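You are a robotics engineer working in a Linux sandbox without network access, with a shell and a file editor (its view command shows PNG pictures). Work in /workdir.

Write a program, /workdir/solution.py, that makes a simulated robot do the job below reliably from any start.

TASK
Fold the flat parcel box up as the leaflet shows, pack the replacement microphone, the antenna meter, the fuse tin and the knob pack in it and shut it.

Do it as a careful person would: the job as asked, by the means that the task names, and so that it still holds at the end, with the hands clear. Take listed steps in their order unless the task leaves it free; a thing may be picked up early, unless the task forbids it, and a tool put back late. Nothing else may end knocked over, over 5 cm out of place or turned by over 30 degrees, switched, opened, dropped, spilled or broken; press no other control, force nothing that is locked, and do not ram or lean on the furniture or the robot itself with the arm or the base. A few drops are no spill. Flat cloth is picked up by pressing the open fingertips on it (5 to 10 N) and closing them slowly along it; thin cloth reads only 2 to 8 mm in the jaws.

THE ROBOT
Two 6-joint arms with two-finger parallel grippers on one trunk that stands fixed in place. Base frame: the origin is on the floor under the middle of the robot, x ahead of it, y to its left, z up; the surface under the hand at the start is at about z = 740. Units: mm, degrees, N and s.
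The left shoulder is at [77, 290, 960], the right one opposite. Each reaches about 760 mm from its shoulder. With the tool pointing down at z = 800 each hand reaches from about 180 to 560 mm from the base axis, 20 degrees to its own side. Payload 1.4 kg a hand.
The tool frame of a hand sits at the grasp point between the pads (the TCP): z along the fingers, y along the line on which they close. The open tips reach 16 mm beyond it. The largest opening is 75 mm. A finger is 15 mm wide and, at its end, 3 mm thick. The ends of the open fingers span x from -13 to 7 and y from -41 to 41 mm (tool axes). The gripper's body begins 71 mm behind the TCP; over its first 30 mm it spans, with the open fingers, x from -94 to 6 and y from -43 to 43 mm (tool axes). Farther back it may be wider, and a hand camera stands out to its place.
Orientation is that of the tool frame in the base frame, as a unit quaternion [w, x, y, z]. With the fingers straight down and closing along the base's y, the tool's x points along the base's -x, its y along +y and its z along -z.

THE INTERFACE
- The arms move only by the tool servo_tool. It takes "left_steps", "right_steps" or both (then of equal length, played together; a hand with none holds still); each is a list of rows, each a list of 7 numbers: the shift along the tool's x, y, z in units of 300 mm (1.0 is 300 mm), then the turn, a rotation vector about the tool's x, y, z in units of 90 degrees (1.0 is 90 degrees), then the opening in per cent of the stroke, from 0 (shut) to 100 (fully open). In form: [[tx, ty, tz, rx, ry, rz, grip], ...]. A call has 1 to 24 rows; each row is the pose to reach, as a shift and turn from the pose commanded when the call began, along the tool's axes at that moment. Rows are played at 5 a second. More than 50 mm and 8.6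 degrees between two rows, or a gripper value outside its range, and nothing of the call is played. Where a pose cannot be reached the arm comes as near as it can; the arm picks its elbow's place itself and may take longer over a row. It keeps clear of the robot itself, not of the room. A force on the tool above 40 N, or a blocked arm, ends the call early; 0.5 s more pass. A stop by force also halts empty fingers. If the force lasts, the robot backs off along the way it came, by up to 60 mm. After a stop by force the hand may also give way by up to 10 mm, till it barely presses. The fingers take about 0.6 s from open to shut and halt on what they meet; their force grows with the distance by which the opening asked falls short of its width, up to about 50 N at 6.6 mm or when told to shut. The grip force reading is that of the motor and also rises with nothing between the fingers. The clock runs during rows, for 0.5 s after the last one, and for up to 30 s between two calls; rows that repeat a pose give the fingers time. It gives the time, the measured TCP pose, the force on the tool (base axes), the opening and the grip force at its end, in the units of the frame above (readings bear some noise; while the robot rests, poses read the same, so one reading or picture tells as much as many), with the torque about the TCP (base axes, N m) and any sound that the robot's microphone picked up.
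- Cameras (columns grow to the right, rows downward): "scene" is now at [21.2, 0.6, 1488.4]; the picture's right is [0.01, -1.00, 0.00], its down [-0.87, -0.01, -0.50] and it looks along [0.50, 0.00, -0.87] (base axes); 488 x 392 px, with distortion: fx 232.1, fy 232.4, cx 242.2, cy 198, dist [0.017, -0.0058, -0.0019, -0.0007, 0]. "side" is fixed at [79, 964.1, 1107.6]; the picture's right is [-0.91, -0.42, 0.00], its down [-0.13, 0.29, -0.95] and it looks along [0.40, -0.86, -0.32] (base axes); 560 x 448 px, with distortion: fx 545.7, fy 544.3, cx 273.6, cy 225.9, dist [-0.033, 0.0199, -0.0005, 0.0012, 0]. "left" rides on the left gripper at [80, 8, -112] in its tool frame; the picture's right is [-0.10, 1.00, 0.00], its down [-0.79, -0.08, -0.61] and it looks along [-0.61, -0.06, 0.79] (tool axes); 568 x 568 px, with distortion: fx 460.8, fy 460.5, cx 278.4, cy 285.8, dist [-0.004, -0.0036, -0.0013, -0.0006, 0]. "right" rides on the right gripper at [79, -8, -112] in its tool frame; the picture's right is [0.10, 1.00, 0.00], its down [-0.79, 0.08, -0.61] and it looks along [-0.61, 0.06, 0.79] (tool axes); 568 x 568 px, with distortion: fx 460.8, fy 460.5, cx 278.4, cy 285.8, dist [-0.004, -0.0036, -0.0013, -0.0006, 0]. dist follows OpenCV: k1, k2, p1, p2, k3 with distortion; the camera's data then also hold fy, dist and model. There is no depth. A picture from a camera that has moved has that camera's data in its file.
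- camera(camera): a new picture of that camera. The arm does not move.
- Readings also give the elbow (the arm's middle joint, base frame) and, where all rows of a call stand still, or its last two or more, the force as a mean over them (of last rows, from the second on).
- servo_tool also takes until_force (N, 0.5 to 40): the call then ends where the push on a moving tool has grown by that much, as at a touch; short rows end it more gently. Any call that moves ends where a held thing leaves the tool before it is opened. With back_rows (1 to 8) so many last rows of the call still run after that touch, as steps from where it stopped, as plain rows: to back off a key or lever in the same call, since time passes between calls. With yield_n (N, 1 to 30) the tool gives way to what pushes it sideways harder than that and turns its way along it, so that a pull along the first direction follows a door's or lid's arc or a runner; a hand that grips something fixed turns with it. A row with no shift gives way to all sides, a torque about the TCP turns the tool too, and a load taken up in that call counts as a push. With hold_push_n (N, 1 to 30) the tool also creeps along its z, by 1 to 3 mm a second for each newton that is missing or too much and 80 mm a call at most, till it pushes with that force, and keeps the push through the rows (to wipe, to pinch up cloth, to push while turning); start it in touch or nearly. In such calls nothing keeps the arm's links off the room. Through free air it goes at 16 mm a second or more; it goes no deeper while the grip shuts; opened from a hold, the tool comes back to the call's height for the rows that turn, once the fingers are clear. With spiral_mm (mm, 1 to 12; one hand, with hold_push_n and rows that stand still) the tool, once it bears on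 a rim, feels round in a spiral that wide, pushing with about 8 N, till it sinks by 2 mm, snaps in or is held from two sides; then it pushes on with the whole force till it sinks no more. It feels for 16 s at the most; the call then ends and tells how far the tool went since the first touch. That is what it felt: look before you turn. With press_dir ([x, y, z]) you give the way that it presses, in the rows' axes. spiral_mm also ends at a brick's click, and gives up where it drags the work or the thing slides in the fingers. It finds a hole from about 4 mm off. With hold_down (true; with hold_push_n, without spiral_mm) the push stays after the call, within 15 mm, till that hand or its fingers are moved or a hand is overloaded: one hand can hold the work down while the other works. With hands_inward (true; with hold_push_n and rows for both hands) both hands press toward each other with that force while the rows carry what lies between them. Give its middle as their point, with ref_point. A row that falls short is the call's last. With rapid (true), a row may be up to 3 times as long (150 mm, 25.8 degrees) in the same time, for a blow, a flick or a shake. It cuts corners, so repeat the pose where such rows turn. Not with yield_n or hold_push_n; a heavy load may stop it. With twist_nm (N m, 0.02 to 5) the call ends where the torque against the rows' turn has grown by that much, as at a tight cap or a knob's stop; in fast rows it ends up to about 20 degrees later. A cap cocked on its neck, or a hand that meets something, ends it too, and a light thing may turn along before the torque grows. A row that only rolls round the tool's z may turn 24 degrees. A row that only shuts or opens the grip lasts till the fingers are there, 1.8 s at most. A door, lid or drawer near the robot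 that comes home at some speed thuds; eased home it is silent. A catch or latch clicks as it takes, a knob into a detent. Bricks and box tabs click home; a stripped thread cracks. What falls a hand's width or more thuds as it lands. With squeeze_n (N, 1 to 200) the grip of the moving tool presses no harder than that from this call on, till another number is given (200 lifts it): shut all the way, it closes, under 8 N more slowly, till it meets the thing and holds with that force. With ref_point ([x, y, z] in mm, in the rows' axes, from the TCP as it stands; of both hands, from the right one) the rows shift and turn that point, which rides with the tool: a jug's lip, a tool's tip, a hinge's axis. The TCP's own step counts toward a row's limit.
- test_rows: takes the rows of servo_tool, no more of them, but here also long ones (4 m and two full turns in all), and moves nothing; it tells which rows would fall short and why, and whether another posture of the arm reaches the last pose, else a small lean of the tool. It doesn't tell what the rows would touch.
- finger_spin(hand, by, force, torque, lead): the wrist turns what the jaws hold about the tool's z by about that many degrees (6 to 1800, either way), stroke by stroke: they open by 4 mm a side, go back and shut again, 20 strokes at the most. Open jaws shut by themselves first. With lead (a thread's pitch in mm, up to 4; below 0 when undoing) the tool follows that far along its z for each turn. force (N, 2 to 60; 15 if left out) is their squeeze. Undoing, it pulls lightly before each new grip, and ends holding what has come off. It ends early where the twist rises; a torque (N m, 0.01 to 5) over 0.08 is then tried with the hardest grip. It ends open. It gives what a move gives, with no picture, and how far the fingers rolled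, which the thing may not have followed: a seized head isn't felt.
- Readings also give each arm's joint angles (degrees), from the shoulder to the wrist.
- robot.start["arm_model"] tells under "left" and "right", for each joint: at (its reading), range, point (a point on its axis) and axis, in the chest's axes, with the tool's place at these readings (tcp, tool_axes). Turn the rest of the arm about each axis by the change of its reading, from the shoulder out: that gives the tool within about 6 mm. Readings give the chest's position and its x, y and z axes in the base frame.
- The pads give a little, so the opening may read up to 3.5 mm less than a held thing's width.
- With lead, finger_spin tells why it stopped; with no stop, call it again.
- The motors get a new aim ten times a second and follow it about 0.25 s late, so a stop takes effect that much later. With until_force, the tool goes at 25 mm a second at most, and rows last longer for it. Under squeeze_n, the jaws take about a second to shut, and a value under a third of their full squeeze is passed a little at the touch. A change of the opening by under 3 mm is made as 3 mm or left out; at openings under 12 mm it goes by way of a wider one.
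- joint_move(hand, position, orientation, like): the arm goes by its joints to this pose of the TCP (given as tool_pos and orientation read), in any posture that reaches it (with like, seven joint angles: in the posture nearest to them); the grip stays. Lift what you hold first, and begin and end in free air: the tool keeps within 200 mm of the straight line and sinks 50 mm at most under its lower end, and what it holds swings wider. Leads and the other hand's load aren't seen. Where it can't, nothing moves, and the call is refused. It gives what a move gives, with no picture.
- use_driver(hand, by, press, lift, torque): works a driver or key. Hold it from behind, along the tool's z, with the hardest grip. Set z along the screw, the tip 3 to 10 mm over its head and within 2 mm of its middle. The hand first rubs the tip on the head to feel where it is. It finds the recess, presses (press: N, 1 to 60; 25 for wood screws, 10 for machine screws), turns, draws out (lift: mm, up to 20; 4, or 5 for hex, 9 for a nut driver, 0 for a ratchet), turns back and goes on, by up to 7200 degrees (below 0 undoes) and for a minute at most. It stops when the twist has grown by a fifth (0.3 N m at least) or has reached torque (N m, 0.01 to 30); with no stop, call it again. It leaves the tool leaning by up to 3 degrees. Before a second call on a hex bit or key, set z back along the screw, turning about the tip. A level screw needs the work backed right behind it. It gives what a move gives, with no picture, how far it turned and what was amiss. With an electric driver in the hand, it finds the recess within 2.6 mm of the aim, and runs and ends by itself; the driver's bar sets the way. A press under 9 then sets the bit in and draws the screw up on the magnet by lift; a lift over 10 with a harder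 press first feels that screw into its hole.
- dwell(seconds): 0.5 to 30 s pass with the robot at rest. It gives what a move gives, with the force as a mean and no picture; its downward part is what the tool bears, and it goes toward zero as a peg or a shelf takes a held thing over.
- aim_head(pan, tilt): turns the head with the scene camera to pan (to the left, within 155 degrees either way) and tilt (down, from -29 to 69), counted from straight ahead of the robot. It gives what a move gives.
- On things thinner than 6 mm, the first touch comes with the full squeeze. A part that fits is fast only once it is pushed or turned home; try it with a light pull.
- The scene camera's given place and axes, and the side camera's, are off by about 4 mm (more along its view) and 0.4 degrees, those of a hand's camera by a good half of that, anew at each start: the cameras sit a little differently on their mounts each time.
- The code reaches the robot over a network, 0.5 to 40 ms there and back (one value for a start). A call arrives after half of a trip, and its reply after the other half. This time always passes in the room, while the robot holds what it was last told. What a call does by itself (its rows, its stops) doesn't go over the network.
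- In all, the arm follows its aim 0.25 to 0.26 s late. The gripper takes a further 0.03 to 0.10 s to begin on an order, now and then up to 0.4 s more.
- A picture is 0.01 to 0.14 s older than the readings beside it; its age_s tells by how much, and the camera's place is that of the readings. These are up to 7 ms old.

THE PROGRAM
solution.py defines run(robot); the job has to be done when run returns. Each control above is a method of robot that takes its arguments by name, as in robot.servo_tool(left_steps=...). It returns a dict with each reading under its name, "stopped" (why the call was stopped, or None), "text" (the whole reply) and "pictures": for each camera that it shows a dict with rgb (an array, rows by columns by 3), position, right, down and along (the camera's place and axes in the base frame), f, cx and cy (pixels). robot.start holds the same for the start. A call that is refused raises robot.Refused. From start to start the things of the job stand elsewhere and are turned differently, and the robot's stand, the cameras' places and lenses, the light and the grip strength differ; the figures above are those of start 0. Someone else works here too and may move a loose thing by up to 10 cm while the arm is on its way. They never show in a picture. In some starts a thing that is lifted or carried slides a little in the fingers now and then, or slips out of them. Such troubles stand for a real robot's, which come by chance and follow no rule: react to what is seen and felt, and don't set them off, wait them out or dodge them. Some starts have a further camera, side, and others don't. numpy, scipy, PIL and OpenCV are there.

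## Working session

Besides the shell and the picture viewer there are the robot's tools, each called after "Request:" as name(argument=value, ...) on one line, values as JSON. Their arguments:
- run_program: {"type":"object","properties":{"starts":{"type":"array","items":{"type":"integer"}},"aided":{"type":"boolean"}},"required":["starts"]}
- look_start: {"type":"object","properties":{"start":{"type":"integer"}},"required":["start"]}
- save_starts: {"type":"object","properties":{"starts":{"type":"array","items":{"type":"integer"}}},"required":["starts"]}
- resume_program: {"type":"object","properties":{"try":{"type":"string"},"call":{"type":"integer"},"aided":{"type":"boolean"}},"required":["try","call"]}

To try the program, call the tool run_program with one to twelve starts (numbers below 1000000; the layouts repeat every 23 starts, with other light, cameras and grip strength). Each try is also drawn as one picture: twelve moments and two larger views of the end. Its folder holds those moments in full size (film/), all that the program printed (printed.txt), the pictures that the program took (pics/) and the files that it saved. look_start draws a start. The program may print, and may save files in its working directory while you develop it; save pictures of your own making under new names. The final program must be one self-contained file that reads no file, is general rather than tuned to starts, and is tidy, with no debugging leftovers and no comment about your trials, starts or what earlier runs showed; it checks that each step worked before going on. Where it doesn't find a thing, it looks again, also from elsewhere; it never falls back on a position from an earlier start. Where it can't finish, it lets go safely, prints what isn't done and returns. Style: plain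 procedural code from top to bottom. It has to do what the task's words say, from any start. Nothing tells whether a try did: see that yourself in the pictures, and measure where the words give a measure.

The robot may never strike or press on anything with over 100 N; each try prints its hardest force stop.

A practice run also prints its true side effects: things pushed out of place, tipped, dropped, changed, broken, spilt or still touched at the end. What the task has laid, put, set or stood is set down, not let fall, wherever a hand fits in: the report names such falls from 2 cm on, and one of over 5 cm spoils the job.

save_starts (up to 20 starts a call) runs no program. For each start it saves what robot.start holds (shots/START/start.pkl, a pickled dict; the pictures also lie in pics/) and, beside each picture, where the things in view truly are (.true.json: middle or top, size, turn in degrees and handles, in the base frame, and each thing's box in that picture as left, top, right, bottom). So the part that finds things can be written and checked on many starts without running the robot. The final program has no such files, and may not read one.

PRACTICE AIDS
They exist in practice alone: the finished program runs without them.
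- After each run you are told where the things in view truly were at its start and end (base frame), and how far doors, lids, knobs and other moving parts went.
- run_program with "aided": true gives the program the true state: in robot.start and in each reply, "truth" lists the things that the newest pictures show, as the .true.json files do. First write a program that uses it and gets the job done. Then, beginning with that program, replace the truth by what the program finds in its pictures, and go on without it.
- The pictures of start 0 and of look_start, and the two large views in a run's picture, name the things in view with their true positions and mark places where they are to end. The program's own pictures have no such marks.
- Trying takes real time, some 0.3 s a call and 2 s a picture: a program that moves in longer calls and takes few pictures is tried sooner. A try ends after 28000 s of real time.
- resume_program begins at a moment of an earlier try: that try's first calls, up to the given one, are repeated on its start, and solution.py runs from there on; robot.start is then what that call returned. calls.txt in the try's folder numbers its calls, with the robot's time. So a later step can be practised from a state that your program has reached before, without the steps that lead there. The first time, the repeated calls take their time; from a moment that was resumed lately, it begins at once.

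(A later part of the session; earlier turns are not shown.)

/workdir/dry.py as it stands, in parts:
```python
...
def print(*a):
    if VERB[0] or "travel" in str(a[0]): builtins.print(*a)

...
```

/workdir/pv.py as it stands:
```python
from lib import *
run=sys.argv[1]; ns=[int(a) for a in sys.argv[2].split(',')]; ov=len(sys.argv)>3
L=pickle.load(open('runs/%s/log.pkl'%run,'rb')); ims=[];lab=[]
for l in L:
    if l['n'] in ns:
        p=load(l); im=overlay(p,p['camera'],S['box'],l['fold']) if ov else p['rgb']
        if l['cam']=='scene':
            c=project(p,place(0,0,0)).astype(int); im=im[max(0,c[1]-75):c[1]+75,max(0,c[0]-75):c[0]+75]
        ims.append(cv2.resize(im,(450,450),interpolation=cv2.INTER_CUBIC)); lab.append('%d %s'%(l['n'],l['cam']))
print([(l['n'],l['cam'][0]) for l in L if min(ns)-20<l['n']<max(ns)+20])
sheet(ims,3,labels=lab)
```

```bash
cd /workdir && python pv.py 064_start31 810,823,827,849,852,859
```

```text
[(806, 'r'), (810, 'r'), (823, 'r'), (827, 'r'), (849, 'r'), (852, 's'), (854, 's'), (856, 's'), (859, 'r'), (862, 'r'), (873, 'r')]
```

View /workdir/v/a.png

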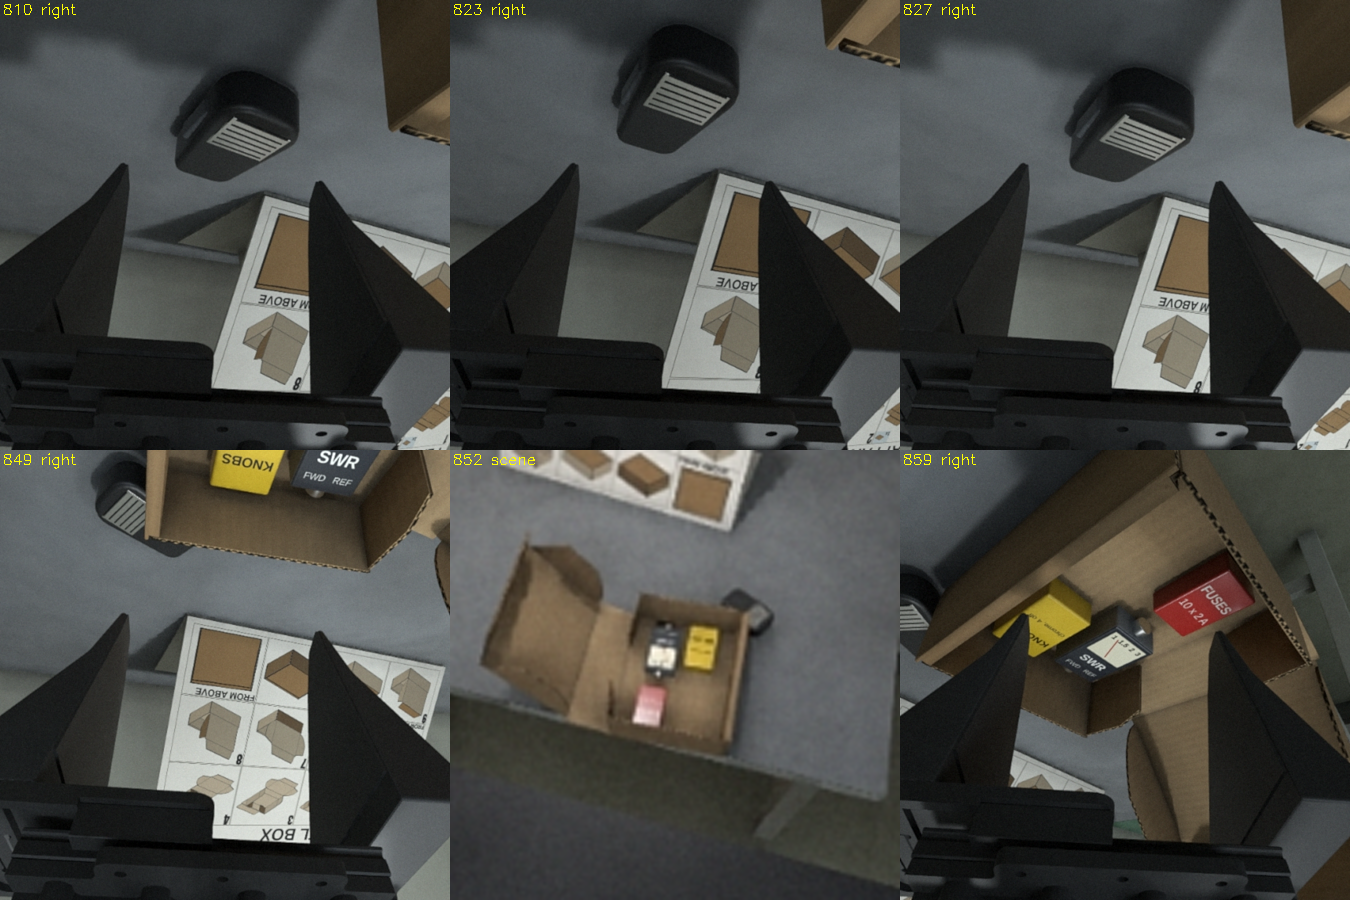

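```bash
cd /workdir && cat > t56.py <<'EOF'
import glob,re,collections
rows=[]
for f in sorted(glob.glob('runs/06[014]_start*/log.txt')):
    cur=None; step=''
    for l in open(f):
        if l.startswith('MARK'): step=l.split()[1]
        m=re.match(r'\[(\d+)\] around ([a-z ]+) \((-?\d+), (-?\d+), (-?\d+)\) . \[(.*?)\] e \[(.*?)\]',l)
        if m:
            cur=dict(run=f.split('/')[1],n=int(m[1]),step=step[:5],name=m[2],tw=(int(m[3])+90)%180-90,pitch=int(m[4]),roll=int(m[5]),ez=float(m[7].split()[2])); rows.append(cur); continue
        m=re.match(r'\[(\d+)\] (took|over|down) . \[(.*?)\] e \[(.*?)\].* op ([\d.]+)',l)
        if m and cur is not None: cur[m[2]]=float(m[5]); cur[m[2]+'z']=float(m[3].split()[2]); cur[m[2]+'e']=float(m[4].split()[2])
print(len(rows))
import numpy as np
for name in ('microphone','antenna meter','fuse tin','knob pack'):
    o=[r['took'] for r in rows if r['name']==name and r['tw']==0 and r['roll']==0 and 'took' in r]
    print(name,len(o),np.percentile(o,[0,5,50,95,100]))
for r in rows:
    if r['tw'] or r['roll'] or r.get('downe',99)>5.5 or r['ez']>4.5:
        print(r['run'],r['n'],r['step'],r['name'][:5],r['tw'],r['pitch'],r['roll'],'ez',r['ez'],'op',r.get('took'),r.get('over'),r.get('down'),'z',r.get('tookz'),r.get('downz'),'e',r.get('downe'))
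EOF
python t56.py
```

```text
205
microphone 45 [ 0.  46.2 46.6 47.  47.2]
antenna meter 31 [43.6 43.6 43.7 43.9 44.4]
fuse tin 39 [ 0.   0.  37.4 37.5 37.5]
knob pack 41 [39.2 39.2 39.4 39.6 39.7]
060_start0 744 pack anten 0 20 0 ez 3.9 op 43.7 43.7 43.7 z 9.0 14.5 e 5.8
060_start0 858 pack knob  0 16 -12 ez -0.2 op 40.5 40.5 40.5 z 9.7 19.2 e 11.6
060_start1 806 pack knob  0 16 -6 ez -1.6 op 40.3 40.3 40.3 z 5.7 12.6 e 4.9
060_start14 81 clear micro 0 8 0 ez 4.7 op 46.5 46.5 46.5 z 6.5 11.7 e 5.0
060_start14 890 pack anten 14 45 0 ez -0.3 op 43.9 43.9 43.9 z 5.4 8.6 e 2.0
060_start14 1044 pack fuse  0 28 12 ez 0.7 op 17.5 None None z 12.6 None e None
060_start18 77 clear knob  0 8 0 ez 0.6 op 39.3 39.3 39.3 z 5.1 10.7 e 6.0
060_start18 118 clear fuse  0 34 -6 ez 3.7 op 38.0 37.8 37.8 z 11.6 14.5 e 10.5
060_start18 891 pack fuse  0 20 -6 ez 1.4 op 37.6 37.6 37.6 z 8.6 15.4 e 8.8
060_start2 649 pack anten 0 24 0 ez -0.1 op 43.7 43.7 43.7 z 4.5 15.7 e 7.0
060_start2 683 pack fuse  0 20 -6 ez 2.9 op 37.5 37.5 37.2 z 11.4 18.2 e 11.6
060_start21 746 pack anten 27 20 -12 ez -0.0 op 46.2 45.4 45.1 z 10.1 16.0 e 7.3
060_start3 902 pack knob  0 24 0 ez 1.5 op 39.2 38.9 38.9 z 6.6 16.8 e 9.1
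060_start3 943 pack knob  0 16 0 ez 18.0 op None None None z None None e None
060_start3 993 pack micro 0 20 -6 ez 4.4 op 45.7 45.7 0.0 z 11.0 68.0 e 1.8
060_start4 654 pack anten -27 20 0 ez -1.7 op 44.7 44.4 44.2 z 3.0 11.0 e 2.4
060_start5 764 pack knob  27 16 -6 ez 1.5 op 45.1 42.6 42.4 z 8.0 14.7 e 7.0
060_start5 798 pack knob  0 16 0 ez 4.8 op 39.4 39.4 39.4 z 7.6 9.2 e 1.6
060_start5 829 pack micro 0 8 0 ez 3.7 op 0.0 None None z 8.4 None e None
060_start5 854 pack micro 0 8 0 ez 5.2 op 46.8 46.8 0.0 z 7.2 68.7 e 2.5
061_start11 78 clear fuse  0 8 0 ez 0.6 op 0.0 None None z 2.6 None e None
061_start11 130 clear micro 14 8 -6 ez 0.1 op 47.4 46.5 46.5 z 5.5 13.0 e 6.2
061_start12 789 tumbl knob  0 16 0 ez -1.3 op 39.3 39.1 39.1 z 4.0 15.3 e 7.6
061_start12 830 tumbl knob  0 16 0 ez 15.7 op None None None z None None e None
061_start13 116 clear micro 0 20 0 ez 5.4 op 46.7 46.7 2.3 z 11.2 37.8 e -1.7
061_start14 157 clear anten 14 40 -12 ez 7.1 op None None None z None None e None
061_start14 180 clear fuse  0 45 -12 ez 2.8 op 39.3 38.6 2.3 z 10.0 38.2 e -1.6
061_start14 927 pack knob  0 16 0 ez 4.1 op 39.3 39.3 39.3 z 9.4 14.3 e 6.7
061_start14 1007 pack anten 0 45 -6 ez 3.5 op 43.9 43.9 43.9 z 10.6 11.1 e 4.5
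061_start14 1041 pack anten 0 24 0 ez 1.4 op 43.6 43.6 43.6 z 7.9 14.6 e 5.9
061_start14 1125 pack fuse  14 24 -12 ez 6.7 op 17.5 17.5 0.0 z 22.2 105.6 e 39.4
061_start15 121 clear fuse  14 45 -12 ez 2.2 op 40.5 40.0 2.5 z 11.4 35.7 e -2.8
061_start19 743 tumbl anten 0 20 6 ez 0.5 op 44.6 44.6 44.6 z 5.6 13.3 e 4.7
061_start20 723 pack anten 0 20 0 ez 0.5 op 43.7 43.7 43.7 z 6.2 15.4 e 6.7
061_start20 759 pack fuse  0 8 0 ez 1.0 op 0.0 None None z 4.5 None e None
061_start20 781 pack fuse  0 8 0 ez 4.4 op 37.0 37.0 37.0 z 7.1 13.4 e 6.7
061_start20 827 pack knob  0 16 -12 ez 1.9 op 0.0 None None z 15.4 None e None
061_start20 846 pack knob  14 16 -12 ez 2.3 op 0.0 None None z 13.5 None e None
061_start20 867 pack knob  27 28 -12 ez 3.0 op 0.0 None None z 15.2 None e None
061_start20 918 pack knob  27 34 -12 ez 3.1 op 0.0 None None z 15.6 None e None
061_start20 943 pack knob  27 40 -12 ez 4.7 op 0.0 None None z 16.6 None e None
061_start20 958 pack knob  27 45 -6 ez -1.7 op 41.4 41.1 41.1 z 5.7 9.7 e 4.1
061_start22 111 clear fuse  -14 40 0 ez 0.4 op 37.5 37.5 37.5 z 6.2 5.7 e 1.4
061_start22 151 clear knob  27 45 -6 ez 1.5 op 41.2 41.2 2.3 z 7.8 36.4 e -2.8
061_start22 859 pack micro 0 8 0 ez 2.2 op 46.5 46.5 46.5 z 6.8 16.5 e 6.8
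061_start22 894 pack micro 0 8 0 ez 11.4 op None None None z None None e None
061_start22 945 pack knob  27 34 0 ez 2.6 op 40.2 40.2 40.2 z 9.2 9.3 e 4.3
064_start31 713 pack fuse  0 28 12 ez 0.3 op 37.9 37.9 37.8 z 10.3 18.8 e 12.1
064_start31 745 pack fuse  0 16 0 ez 5.0 op 37.4 37.2 37.2 z 8.2 8.5 e 1.9
064_start31 777 pack knob  0 16 0 ez 0.9 op 39.3 39.2 39.2 z 6.0 14.8 e 7.2
064_start31 814 pack micro 27 34 0 ez 2.1 op 58.0 None None z 7.9 None e None
064_start31 834 pack micro 27 34 -6 ez 5.2 op 52.2 0.0 None z 12.7 None e None
064_start32 672 pack anten 0 20 0 ez -1.0 op 43.6 43.6 43.6 z 3.4 16.0 e 7.4
064_start34 114 clear knob  0 24 0 ez 5.2 op 39.4 39.4 39.4 z 6.7 6.5 e 1.9
064_start34 147 clear micro 14 8 0 ez 3.4 op 48.1 48.1 2.2 z 7.3 37.2 e -3.2
064_start36 822 pack micro 0 20 -6 ez 3.5 op 46.4 46.4 46.4 z 10.4 14.8 e 5.2
064_start37 142 clear fuse  0 45 -6 ez 6.0 op 37.4 37.4 37.4 z 9.8 7.5 e 2.9
064_start37 186 clear fuse  14 40 0 ez 3.5 op 37.1 37.1 2.3 z 8.7 37.4 e 0.2
064_start37 917 pack anten 0 45 -6 ez -0.4 op 44.6 44.2 44.2 z 7.0 10.6 e 4.1
064_start38 99 clear fuse  14 45 -12 ez -0.1 op 40.0 38.5 2.2 z 9.5 34.8 e -1.9
064_start38 746 pack fuse  0 24 -6 ez -0.7 op 38.0 38.0 37.8 z 6.4 12.1 e 5.5
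064_start38 796 pack knob  0 16 0 ez 4.9 op 39.2 39.2 39.2 z 10.3 13.3 e 5.7
064_start40 102 clear fuse  0 8 0 ez 3.3 op 0.0 None None z 6.5 None e None
064_start40 808 pack knob  0 20 -12 ez 4.7 op 0.0 None None z 17.4 None e None
064_start40 883 pack knob  14 40 0 ez 2.0 op 40.4 40.1 40.1 z 7.9 9.6 e 4.3
064_start41 84 clear knob  0 8 0 ez 4.6 op 39.4 39.4 39.4 z 7.8 7.3 e 2.6
064_start41 123 clear fuse  0 34 -6 ez 6.3 op 37.8 37.8 37.8 z 11.3 13.9 e 10.0
064_start41 764 pack anten -27 20 0 ez -0.3 op 44.9 44.4 44.4 z 5.4 11.6 e 3.0
064_start41 806 pack fuse  0 20 -6 ez 4.0 op 37.4 37.4 37.4 z 10.9 17.7 e 11.1
064_start43 815 pack knob  0 16 -12 ez 0.1 op 0.0 None None z 16.0 None e None
064_start43 836 pack knob  14 20 -12 ez 4.0 op 0.0 None None z 16.9 None e None
064_start43 857 pack knob  27 28 -12 ez 7.8 op 0.0 None None z 16.6 None e None
064_start43 911 pack knob  27 34 -12 ez -1.4 op 40.5 40.5 40.5 z 11.3 15.2 e 10.3
064_start44 721 pack anten 0 20 0 ez 0.1 op 43.9 43.6 43.6 z 5.8 14.9 e 6.2
064_start44 762 pack fuse  0 8 0 ez 2.3 op 37.3 37.3 37.3 z 5.4 12.7 e 6.0
```

```bash
cd /workdir && for s in 43 40; do grep -n -E "NOTE|MARK|took|around .*\(|over|down|sight|posture|spot|travel" runs/064_start$s/log.txt | sed -n '/MARK pack/,$p' | grep -A40 -m1 "sight.*knob" | grep -v spot | cut -c1-190 | head -24; done; grep -h NOTE runs/064_*/log.txt | grep -v click | cut -c1-200
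```

```text
204:   sight 809 knob pack  [ 596.3 -120.1  112. ] score 1.13 err [-1.7 -1.1  0. ]
205:[815] around knob pack (0, 16, -12) r [ 183.9 -211.2    8.7] e [-2.7 -1.6  0.1] r [ 0.1  0.5 -0.1] f [0. 0. 0.] op 75.1 0.1  box [386, 67, 741] 6 0 
206:[816] took r [ 192.3 -210.7   16. ] e [ 5.7 -1.1  7.4] r [ 0.4 -0.8  0.3] f [0. 0. 0.] op 0.0 16.1  box [386, 67, 741] 6 0 
207:   sight 826 knob pack  [ 620.3 -112.1  112. ] score 1.10 err [-0.7 -1.1  1. ]
208:   sight 829 knob pack  [ 616.3 -110.1  112. ] score 1.01 err [-4.7  0.9  1. ]
209:[836] around knob pack (14, 20, -12) r [ 205.5 -200.2   12.6] e [-2.1  1.6  4. ] r [ 0.1 -0.1 -0. ] f [0. 0. 0.] op 74.8 0.1  box [386, 67, 741] 6 0 
210:[837] took r [ 213.7 -199.    16.9] e [6.1 2.9 8.2] r [ 0.6 -1.4  0.2] f [0. 0. 0.] op 0.0 13.6  box [386, 67, 741] 6 0 
211:   sight 843 knob pack  [ 640.3 -103.1  114. ] score 1.04 err [-1.7 -2.1  0. ]
212:   sight 850 knob pack  [ 640.3 -104.1  114. ] score 1.02 err [-1.7 -3.1  0. ]
213:[857] around knob pack (27, 28, -12) r [ 236.3 -199.    16.6] e [ 3.6 -0.1  7.8] r [ 0.4 -1.3 -0.2] f [0. 0. 0.] op 74.8 0.1  box [386, 67, 741] 6 0 
214:[858] took r [ 236.4 -200.2   16.6] e [ 3.7 -1.4  7.8] r [ 0.3 -0.7  0.2] f [0. 0. 0.] op 0.0 36.0  box [386, 67, 741] 6 0 
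215:   sight 868 knob pack  [654.3 -88.1 120. ] score 1.05 err [-2.7 -3.1  3. ]
216:   sight 874 microphone  [ 353.5 -112.   180. ] score 0.95 err [-1.5  1.   0. ]
217:[879] around microphone (0, 8, 0) r [ -55.  -177.     7.8] e [ 1.9 -0.3  2. ] r [-0.1 -0.2  0.3] f [0. 0. 0.] op 72.1 0.1  box [386, 67, 741] 6 0 
218:[880] took r [ -56.  -177.6    6.3] e [ 1.  -0.9  0.6] r [-0.2  0.   0.5] f [0. 0. 0.] op 46.7 23.4  box [386, 67, 741] 6 0 
219:[886] over r [-43.3 -22.   90.4] e [-1.   1.  -0.4] r [-0.1 -0.   0.3] f [0. 0. 0.] op 46.7 23.1  box [386, 67, 741] 6 0 
221:[892] down r [-43.5 -21.8  11.1] e [-1.2  1.2  1.3] r [-0.2  0.1  0.1] f [0. 0. 0.] op 46.7 22.7  box [386, 67, 741] 6 0 
222:   sight 899 microphone  [348.5  44.6 186. ] score 0.88 err [3.5 3.6 0. ]
224:   sight 904 knob pack  [648.3 -86.1 120. ] score 0.89 err [-8.7 -1.1  3. ]
225:   posture (66, 40, 20) False [648.3 -86.1 120. ] 0.89
226:   posture (66, 20, 40) False [619.3 -67.1 119. ] 0.75
227:[911] around knob pack (27, 34, -12) r [ 241.7 -179.8    7.6] e [-2.3  3.  -1.4] r [-0.3 -0.   0.2] f [0. 0. 0.] op 74.8 0.0  box [386, 67, 741] 6 0 
228:[912] took r [ 244.7 -179.1   11.3] e [0.7 3.7 2.3] r [ 0.1 -0.4  0.4] f [0. 0. 0.] op 40.5 23.3  box [386, 67, 741] 6 0 
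229:[920] over r [  31.9 -257.1   50.1] e [1.6 1.  1.1] r [ 0.2 -0.4  0.1] f [0. 0. 0.] op 40.5 22.4  box [386, 67, 741] 6 0 
224:   sight 800 knob pack  [582.6 -34.2 159. ] score 1.13 err [-2.4  0.8  1. ]
225:   sight 804 knob pack  [583.6 -35.2 158. ] score 1.12 err [-1.4 -0.2  0. ]
226:[808] around knob pack (0, 20, -12) r [ 176.8 -116.    13.4] e [-0.9  0.5  4.7] r [-0.  -0.3  0.3] f [0. 0. 0.] op 75.0 0.1  box [394, 64, 741] 5 0 
227:[809] took r [ 181.9 -118.6   17.4] e [ 4.2 -2.1  8.8] r [ 0.1 -0.7  0.3] f [0. 0. 0.] op 0.0 22.8  box [394, 64, 741] 5 0 
228:   sight 818 knob pack  [596.6 -16.2 158. ] score 1.13 err [ 0.6 -1.2  1. ]
229:   sight 823 microphone  [ 463.6 -122.2  298. ] score 0.82 err [-1.4 -1.2  0. ]
230:[829] around microphone (0, 8, 0) r [  46.6 -194.7    6.2] e [-2.8 -0.4  0.5] r [ 0.   0.4 -0. ] f [0. 0. 0.] op 71.6 0.1  box [394, 64, 741] 5 0 
231:[830] took r [  47.8 -194.3    5.5] e [-1.6  0.1 -0.3] r [ 0.1  0.1 -0.1] f [0. 0. 0.] op 46.6 20.9  box [394, 64, 741] 5 0 
232:[835] over r [-42.9 -22.7  90.4] e [-0.6  0.3 -0.3] r [ 0.1  0.2 -0.1] f [0. 0. 0.] op 46.6 21.6  box [394, 64, 741] 5 0 
234:[844] down r [-43.7 -22.3  11.6] e [-1.4  0.7  1.8] r [ 0.1 -0.   0.2] f [0. 0. 0.] op 46.6 21.3  box [394, 64, 741] 5 0 
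235:   sight 853 microphone  [356.2  40.  186. ] score 0.86 err [-0.8 -0.   0. ]
241:   sight 879 knob pack  [593.6 -15.2 158. ] score 1.03 err [-2.4 -0.2  1. ]
242:[883] around knob pack (14, 40, 0) r [ 215.4 -163.7    6.2] e [-1.4  2.   2. ] r [ 0.1 -0.1  0.4] f [0. 0. 0.] op 74.9 0.1  box [384, 147, 741] -1 0 
243:[884] took r [ 217.6 -164.2    7.9] e [0.7 1.5 3.6] r [ 0.3 -0.2  0.5] f [0. 0. 0.] op 40.4 21.4  box [384, 147, 741] -1 0 
244:[890] over r [  30.5 -251.3   48.7] e [-1.  -1.3 -0.6] r [-0.3 -0.   0.1] f [0. 0. 0.] op 40.1 26.9  box [384, 147, 741] -1 0 
245:[895] down r [  31.9 -249.3    9.6] e [0.5 0.7 4.3] r [-0.1 -0.3  0.2] f [0. 0. 0.] op 40.1 26.2  box [384, 147, 741] -1 0 
246:   sight 905 knob pack  [ 413.2 -100.    -2. ] score 1.21 err [-2.8 -2.   1. ]
251:   sight 929 knob pack  [414.2 -99.   -2. ] score 1.16 err [-1.8 -1.   1. ]
252:[934] around knob pack (180, 16, 0) r [   6.4 -165.3    5.4] e [-0.2  0.9  1.8] r [ 0.3 -0.1 -0.1] f [0. 0. 0.] op 64.0 0.1  box [396, 68, 741] 5 0 
253:[935] took r [   7.  -165.9    5.1] e [0.4 0.3 1.5] r [ 0.3 -0.1 -0.3] f [0. 0. 0.] op 39.3 27.1  box [396, 68, 741] 5 0 
254:[940] over r [ 45.2 -25.3  87.9] e [-0.6 -0.3 -0.7] r [-0.2  0.3  0. ] f [0. 0. 0.] op 39.3 27.0  box [396, 68, 741] 5 0 
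256:[947] down r [ 46.8 -26.   10.1] e [ 1.  -1.   2.4] r [-0.1 -0.1  0.1] f [0. 0. 0.] op 39.3 26.5  box [396, 68, 741] 5 0 
257:   sight 956 knob pack  [448.3  44.6   5. ] score 1.23 err [ 2.3 -0.4  0. ]
263:MARK shut_lid call 959 t 1458.2
  NOTE 120 stopped in row 11 (left hand): the held thing left the tool; the commanded pose is now the measured one []
  NOTE 121 stopped (left hand): the force on the tool passed its limit at 40 N (the readings are from after the stop); the commanded pose is now the measured one []
  NOTE 838 stopped in row 4 (right hand): the held thing left the tool; the commanded pose is now the measured one []
  NOTE 118 stopped in row 7 (left hand): the held thing left the tool; the commanded pose is now the measured one []
  NOTE 455 stopped in row 2 (right hand): the held thing left the tool; the commanded pose is now the measured one []
  NOTE 130 stopped in row 7 (left hand): the held thing left the tool; the commanded pose is now the measured one []
  NOTE 282 stopped in row 15 (left hand): the held thing left the tool; the commanded pose is now the measured one []
  NOTE 620 stopped in row 2 (right hand): the held thing left the tool; the commanded pose is now the measured one []
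  NOTE 181 stopped in row 2 (left hand): the force on the tool passed its limit at 40 N (the readings are from after the stop); the commanded pose is now the measured one []
  NOTE 195 stopped in row 13 (left hand): the held thing left the tool; the commanded pose is now the measured one []
  NOTE 256 stopped in row 11 (left hand): the held thing left the tool; the commanded pose is now the measured one []
  NOTE 170 stopped in row 6 (left hand): the force on the tool passed its limit at 40 N (the readings are from after the stop); the commanded pose is now the measured one []
  NOTE 207 stopped in row 15 (left hand): the held thing left the tool; the commanded pose is now the measured one []
  NOTE 239 stopped in row 15 (left hand): the held thing left the tool; the commanded pose is now the measured one []
  NOTE 563 stopped in row 2 (right hand): the held thing left the tool; the commanded pose is now the measured one []
  NOTE 117 stopped in row 13 (left hand): the held thing left the tool; the commanded pose is now the measured one []
  NOTE 153 stopped in row 7 (left hand): the held thing left the tool; the commanded pose is now the measured one []
  NOTE 256 None [('left hand out of reach, approached as far as the arm can', "row 14 (row 14: the arm would meet the robot's body; short by 5.0 mm and 7.0 degrees)")]
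  NOTE 188 stopped in row 11 (left hand): the held thing left the tool; the commanded pose is now the measured one []
  NOTE 202 stopped in row 7 (left hand): the held thing left the tool; the commanded pose is now the measured one []
  NOTE 215 None [('right hand out of reach, approached as far as the arm can', 'row 4 (row 4: the arm would meet the other arm; short by 4.0 mm and 1.0 degrees)')]
  NOTE 219 None [('right hand out of reach, approached as far as the arm can', 'row 1 (row 1: the arm would meet the other arm; short by 17.0 mm and 2.0 degrees)')]
  NOTE 453 None [('right hand out of reach, approached as far as the arm can', 'row 11 (row 11: the arm would meet the other arm; short by 6.0 mm and 0.0 degrees)')]
```

```bash
cd /workdir && for s in 31 36 38; do echo == $s; grep -B4 -A2 "passed its limit" runs/064_start$s/log.txt | cut -c1-200; done; for s in 42 44; do echo == $s; grep -B2 -A2 "out of reach" runs/064_start$s/log.txt | cut -c1-200; done; grep -h -E "travel|find_box|anchor" runs/064_*/log.txt | sort | uniq -c
```

```text
== 31
   look 111 left moved [-2.2 -0.7 -0.1] share 0.75 n 94 err [-5.8  1.3  0.5] NS 33/32 u1.3 s0.7
   look 115 left moved [ 0.1 -0.3 -0.1] share 0.77 n 95 err [-5.7  1.   0.4] NS 33/32 u1.3 s0.8
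[119] around l [-126.3   20.6   10.9] e [0.2 0.6 1. ] r [ 0.1 -0.1 -0. ] f [0. 0. 0.] op 72.0 0.1 LS=32 box [480, 271, 742] 6 0 
  NOTE 120 stopped in row 11 (left hand): the held thing left the tool; the commanded pose is now the measured one []
  NOTE 121 stopped (left hand): the force on the tool passed its limit at 40 N (the readings are from after the stop); the commanded pose is now the measured one []
[123] gripped l [-85.9  18.9  41.4] e [10.6 -1.1  3.9] r [-0.1 -2.3  0.1] f [0. 0. 0.] op 2.4 26.4 LS=85 box [495, 271, 742] 6 0 
   look 124 left moved [ 1.9 -1.7 -0.2] share 0.76 n 42 err [-7.9 -0.3  0.4]
== 36
   look 168 left moved [-0.9 -0.6  0.2] share 0.78 n 101 err [ 2.6 -3.5  0.4] NS 22/22 u1.5 s0.7
[175] press l [-97.7  21.4   1.5] e [-6.2  1.4  0.2] r [ 0.6  1.3 -0.2] f [  0.7  -0.  -11. ] op 70.5 0.0 LS=21 box [428, 348, 741] 16 0 
[177] sq l [-99.1  21.1   1.6] e [-3.4  1.1  0.4] r [0.6 1.  0. ] f [  0.7  -0.  -11. ] op 54.5 8.6  box [428, 348, 741] 16 0 
[179] roll 44 l [-96.1  20.7   4.6] e [-1.3  0.7  2.2] r [0.1 0.3 0.2] f [  0.7  -0.  -11. ] op 51.0 6.7 LS=70 box [428, 348, 741] 16 0 
  NOTE 181 stopped in row 2 (left hand): the force on the tool passed its limit at 40 N (the readings are from after the stop); the commanded pose is now the measured one []
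   look 187 left moved [-0.3 -0.5 -0.3] share 0.77 n 95 err [ 3.1 -4.   0.1] NS 36/36 u1.1 s0.7
   look 190 left moved [-0.3 -0.2  0.2] share 0.78 n 97 err [ 2.8 -4.1  0.3] NS 37/36 u1.2 s0.8
== 38
[156] roll 44 l [-98.3  19.1   2.5] e [-3.  -0.9 -1.3] r [0.1 0.2 0.1] f [  0.8   0.  -11. ] op 54.8 8.8 LS=61 box [434, 200, 741] 20 0 
   look 162 left moved [ 0.1 -0.2 -0.1] share 0.67 n 78 err [-4.9  3.9  0. ] NS 33/31 u1.7 s0.6
   look 165 left moved [-0.4  0.1  0.1] share 0.61 n 74 err [-5.4  3.9  0.1] NS 32/31 u1.5 s0.6
[169] around l [-124.5   40.2    9. ] e [ 1.8  0.2 -0.1] r [ 0.1 -0.4  0.3] f [0. 0. 0.] op 69.0 0.1 LS=31 box [434, 200, 742] 20 0 
  NOTE 170 stopped in row 6 (left hand): the force on the tool passed its limit at 40 N (the readings are from after the stop); the commanded pose is now the measured one []
[173] gripped l [-89.8  37.3  40.7] e [ 6.7 -2.7  3.2] r [-0.5 -1.5 -0. ] f [0. 0. 0.] op 2.2 49.3 LS=86 RS=1 box [443, 202, 744] 20 1 
   look 174 left moved [1.2 0.4 0.3] share 0.58 n 34 err [-5.1  2.1  0.4]
== 42
   look 255 left moved [0.8 0.2 0. ] share 0.48 n 62 err [-5.  -1.9  0.2] NS 36/37 u1.5 s0.5
   look 255 left moved [0.9 0.2 0. ] share 0.48 n 62 err [-5.  -1.8  0.2] NS 36/37 u1.6 s0.5
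  NOTE 256 None [('left hand out of reach, approached as far as the arm can', "row 14 (row 14: the arm would meet the robot's body; short by 5.0 mm and 7.0 degrees)")]
   look 259 left moved [8.6 4.2 0.4] share 0.69 n 224 err [2.7 2.2 0.5] NS 35/37 u0.7 s0.6
   look 268 left moved [-10.6  -0.4  -0.4] share 0.74 n 83 err [-7.9  1.8  0.2] NS 37/37 u1.4 s0.8
== 44
[212] carried l [-90.7  19.8  42.2] e [ 1.6 -0.3 -0.3] r [-0.  -0.  -0.2] f [0. 0. 0.] op 2.3 28.0 LS=88 box [407, 179, 742] 1 0 
   look 213 left moved [-5.1  0.8  0.3] share 0.78 n 54 err [-10.   -3.4  -0.2]
  NOTE 215 None [('right hand out of reach, approached as far as the arm can', 'row 4 (row 4: the arm would meet the other arm; short by 4.0 mm and 1.0 degrees)')]
  NOTE 219 None [('right hand out of reach, approached as far as the arm can', 'row 1 (row 1: the arm would meet the other arm; short by 17.0 mm and 2.0 degrees)')]
   look 221 right moved [6.5 0.5 0.3] share 0.88 n 356 err [-3.3 -1.8  0.3]
[227] hold r [  -9.6 -129.9   -4. ] e [-9.6 -4.9 -5.5] r [-1.4  1.9  0. ] f [  0.   0. -20.] op 0.0 28.4  box [406, 178, 741] 0 0 ROOM 14
--
[451] down l [-99.2  27.3  36.3] e [-2.1  2.1 -0.6] r [0.2 0.5 0.8] f [  0.   0. -18.] op 2.3 30.7 FW=6 IW=2 LS=89 WT=3 box [405, 182, 741] 1 0 
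[452] mid r [ -41.1 -169.1   66.3] e [ 0.9 -3.1 -7.7] r [-0.4  0.  -0.2] f [0.  0.5 1.2] op 46.2 0.7 FW=29 IW=6 LS=91 WT=7 box [405, 182, 744] 1 2 
  NOTE 453 None [('right hand out of reach, approached as far as the arm can', 'row 11 (row 11: the arm would meet the other arm; short by 6.0 mm and 0.0 degrees)')]
[455] lifted r [ -40.  -128.8   98.9] e [ 1.3 -0.9  0.7] r [ 0.1 -0.1 -0.2] f [0. 0. 0.] op 46.2 0.2 FW=56 LS=89 box [405, 183, 741] 1 0 ROOM 19
   look 462 right moved [ 0.8  3.2 -0.1] share 0.83 n 316 err [-0.8 -1.6 -0.5] front 30/29 u0.3 s0.7
      1    find_box [397.4 196.8  11.2] [396.  196.   11.2] 490 489
```

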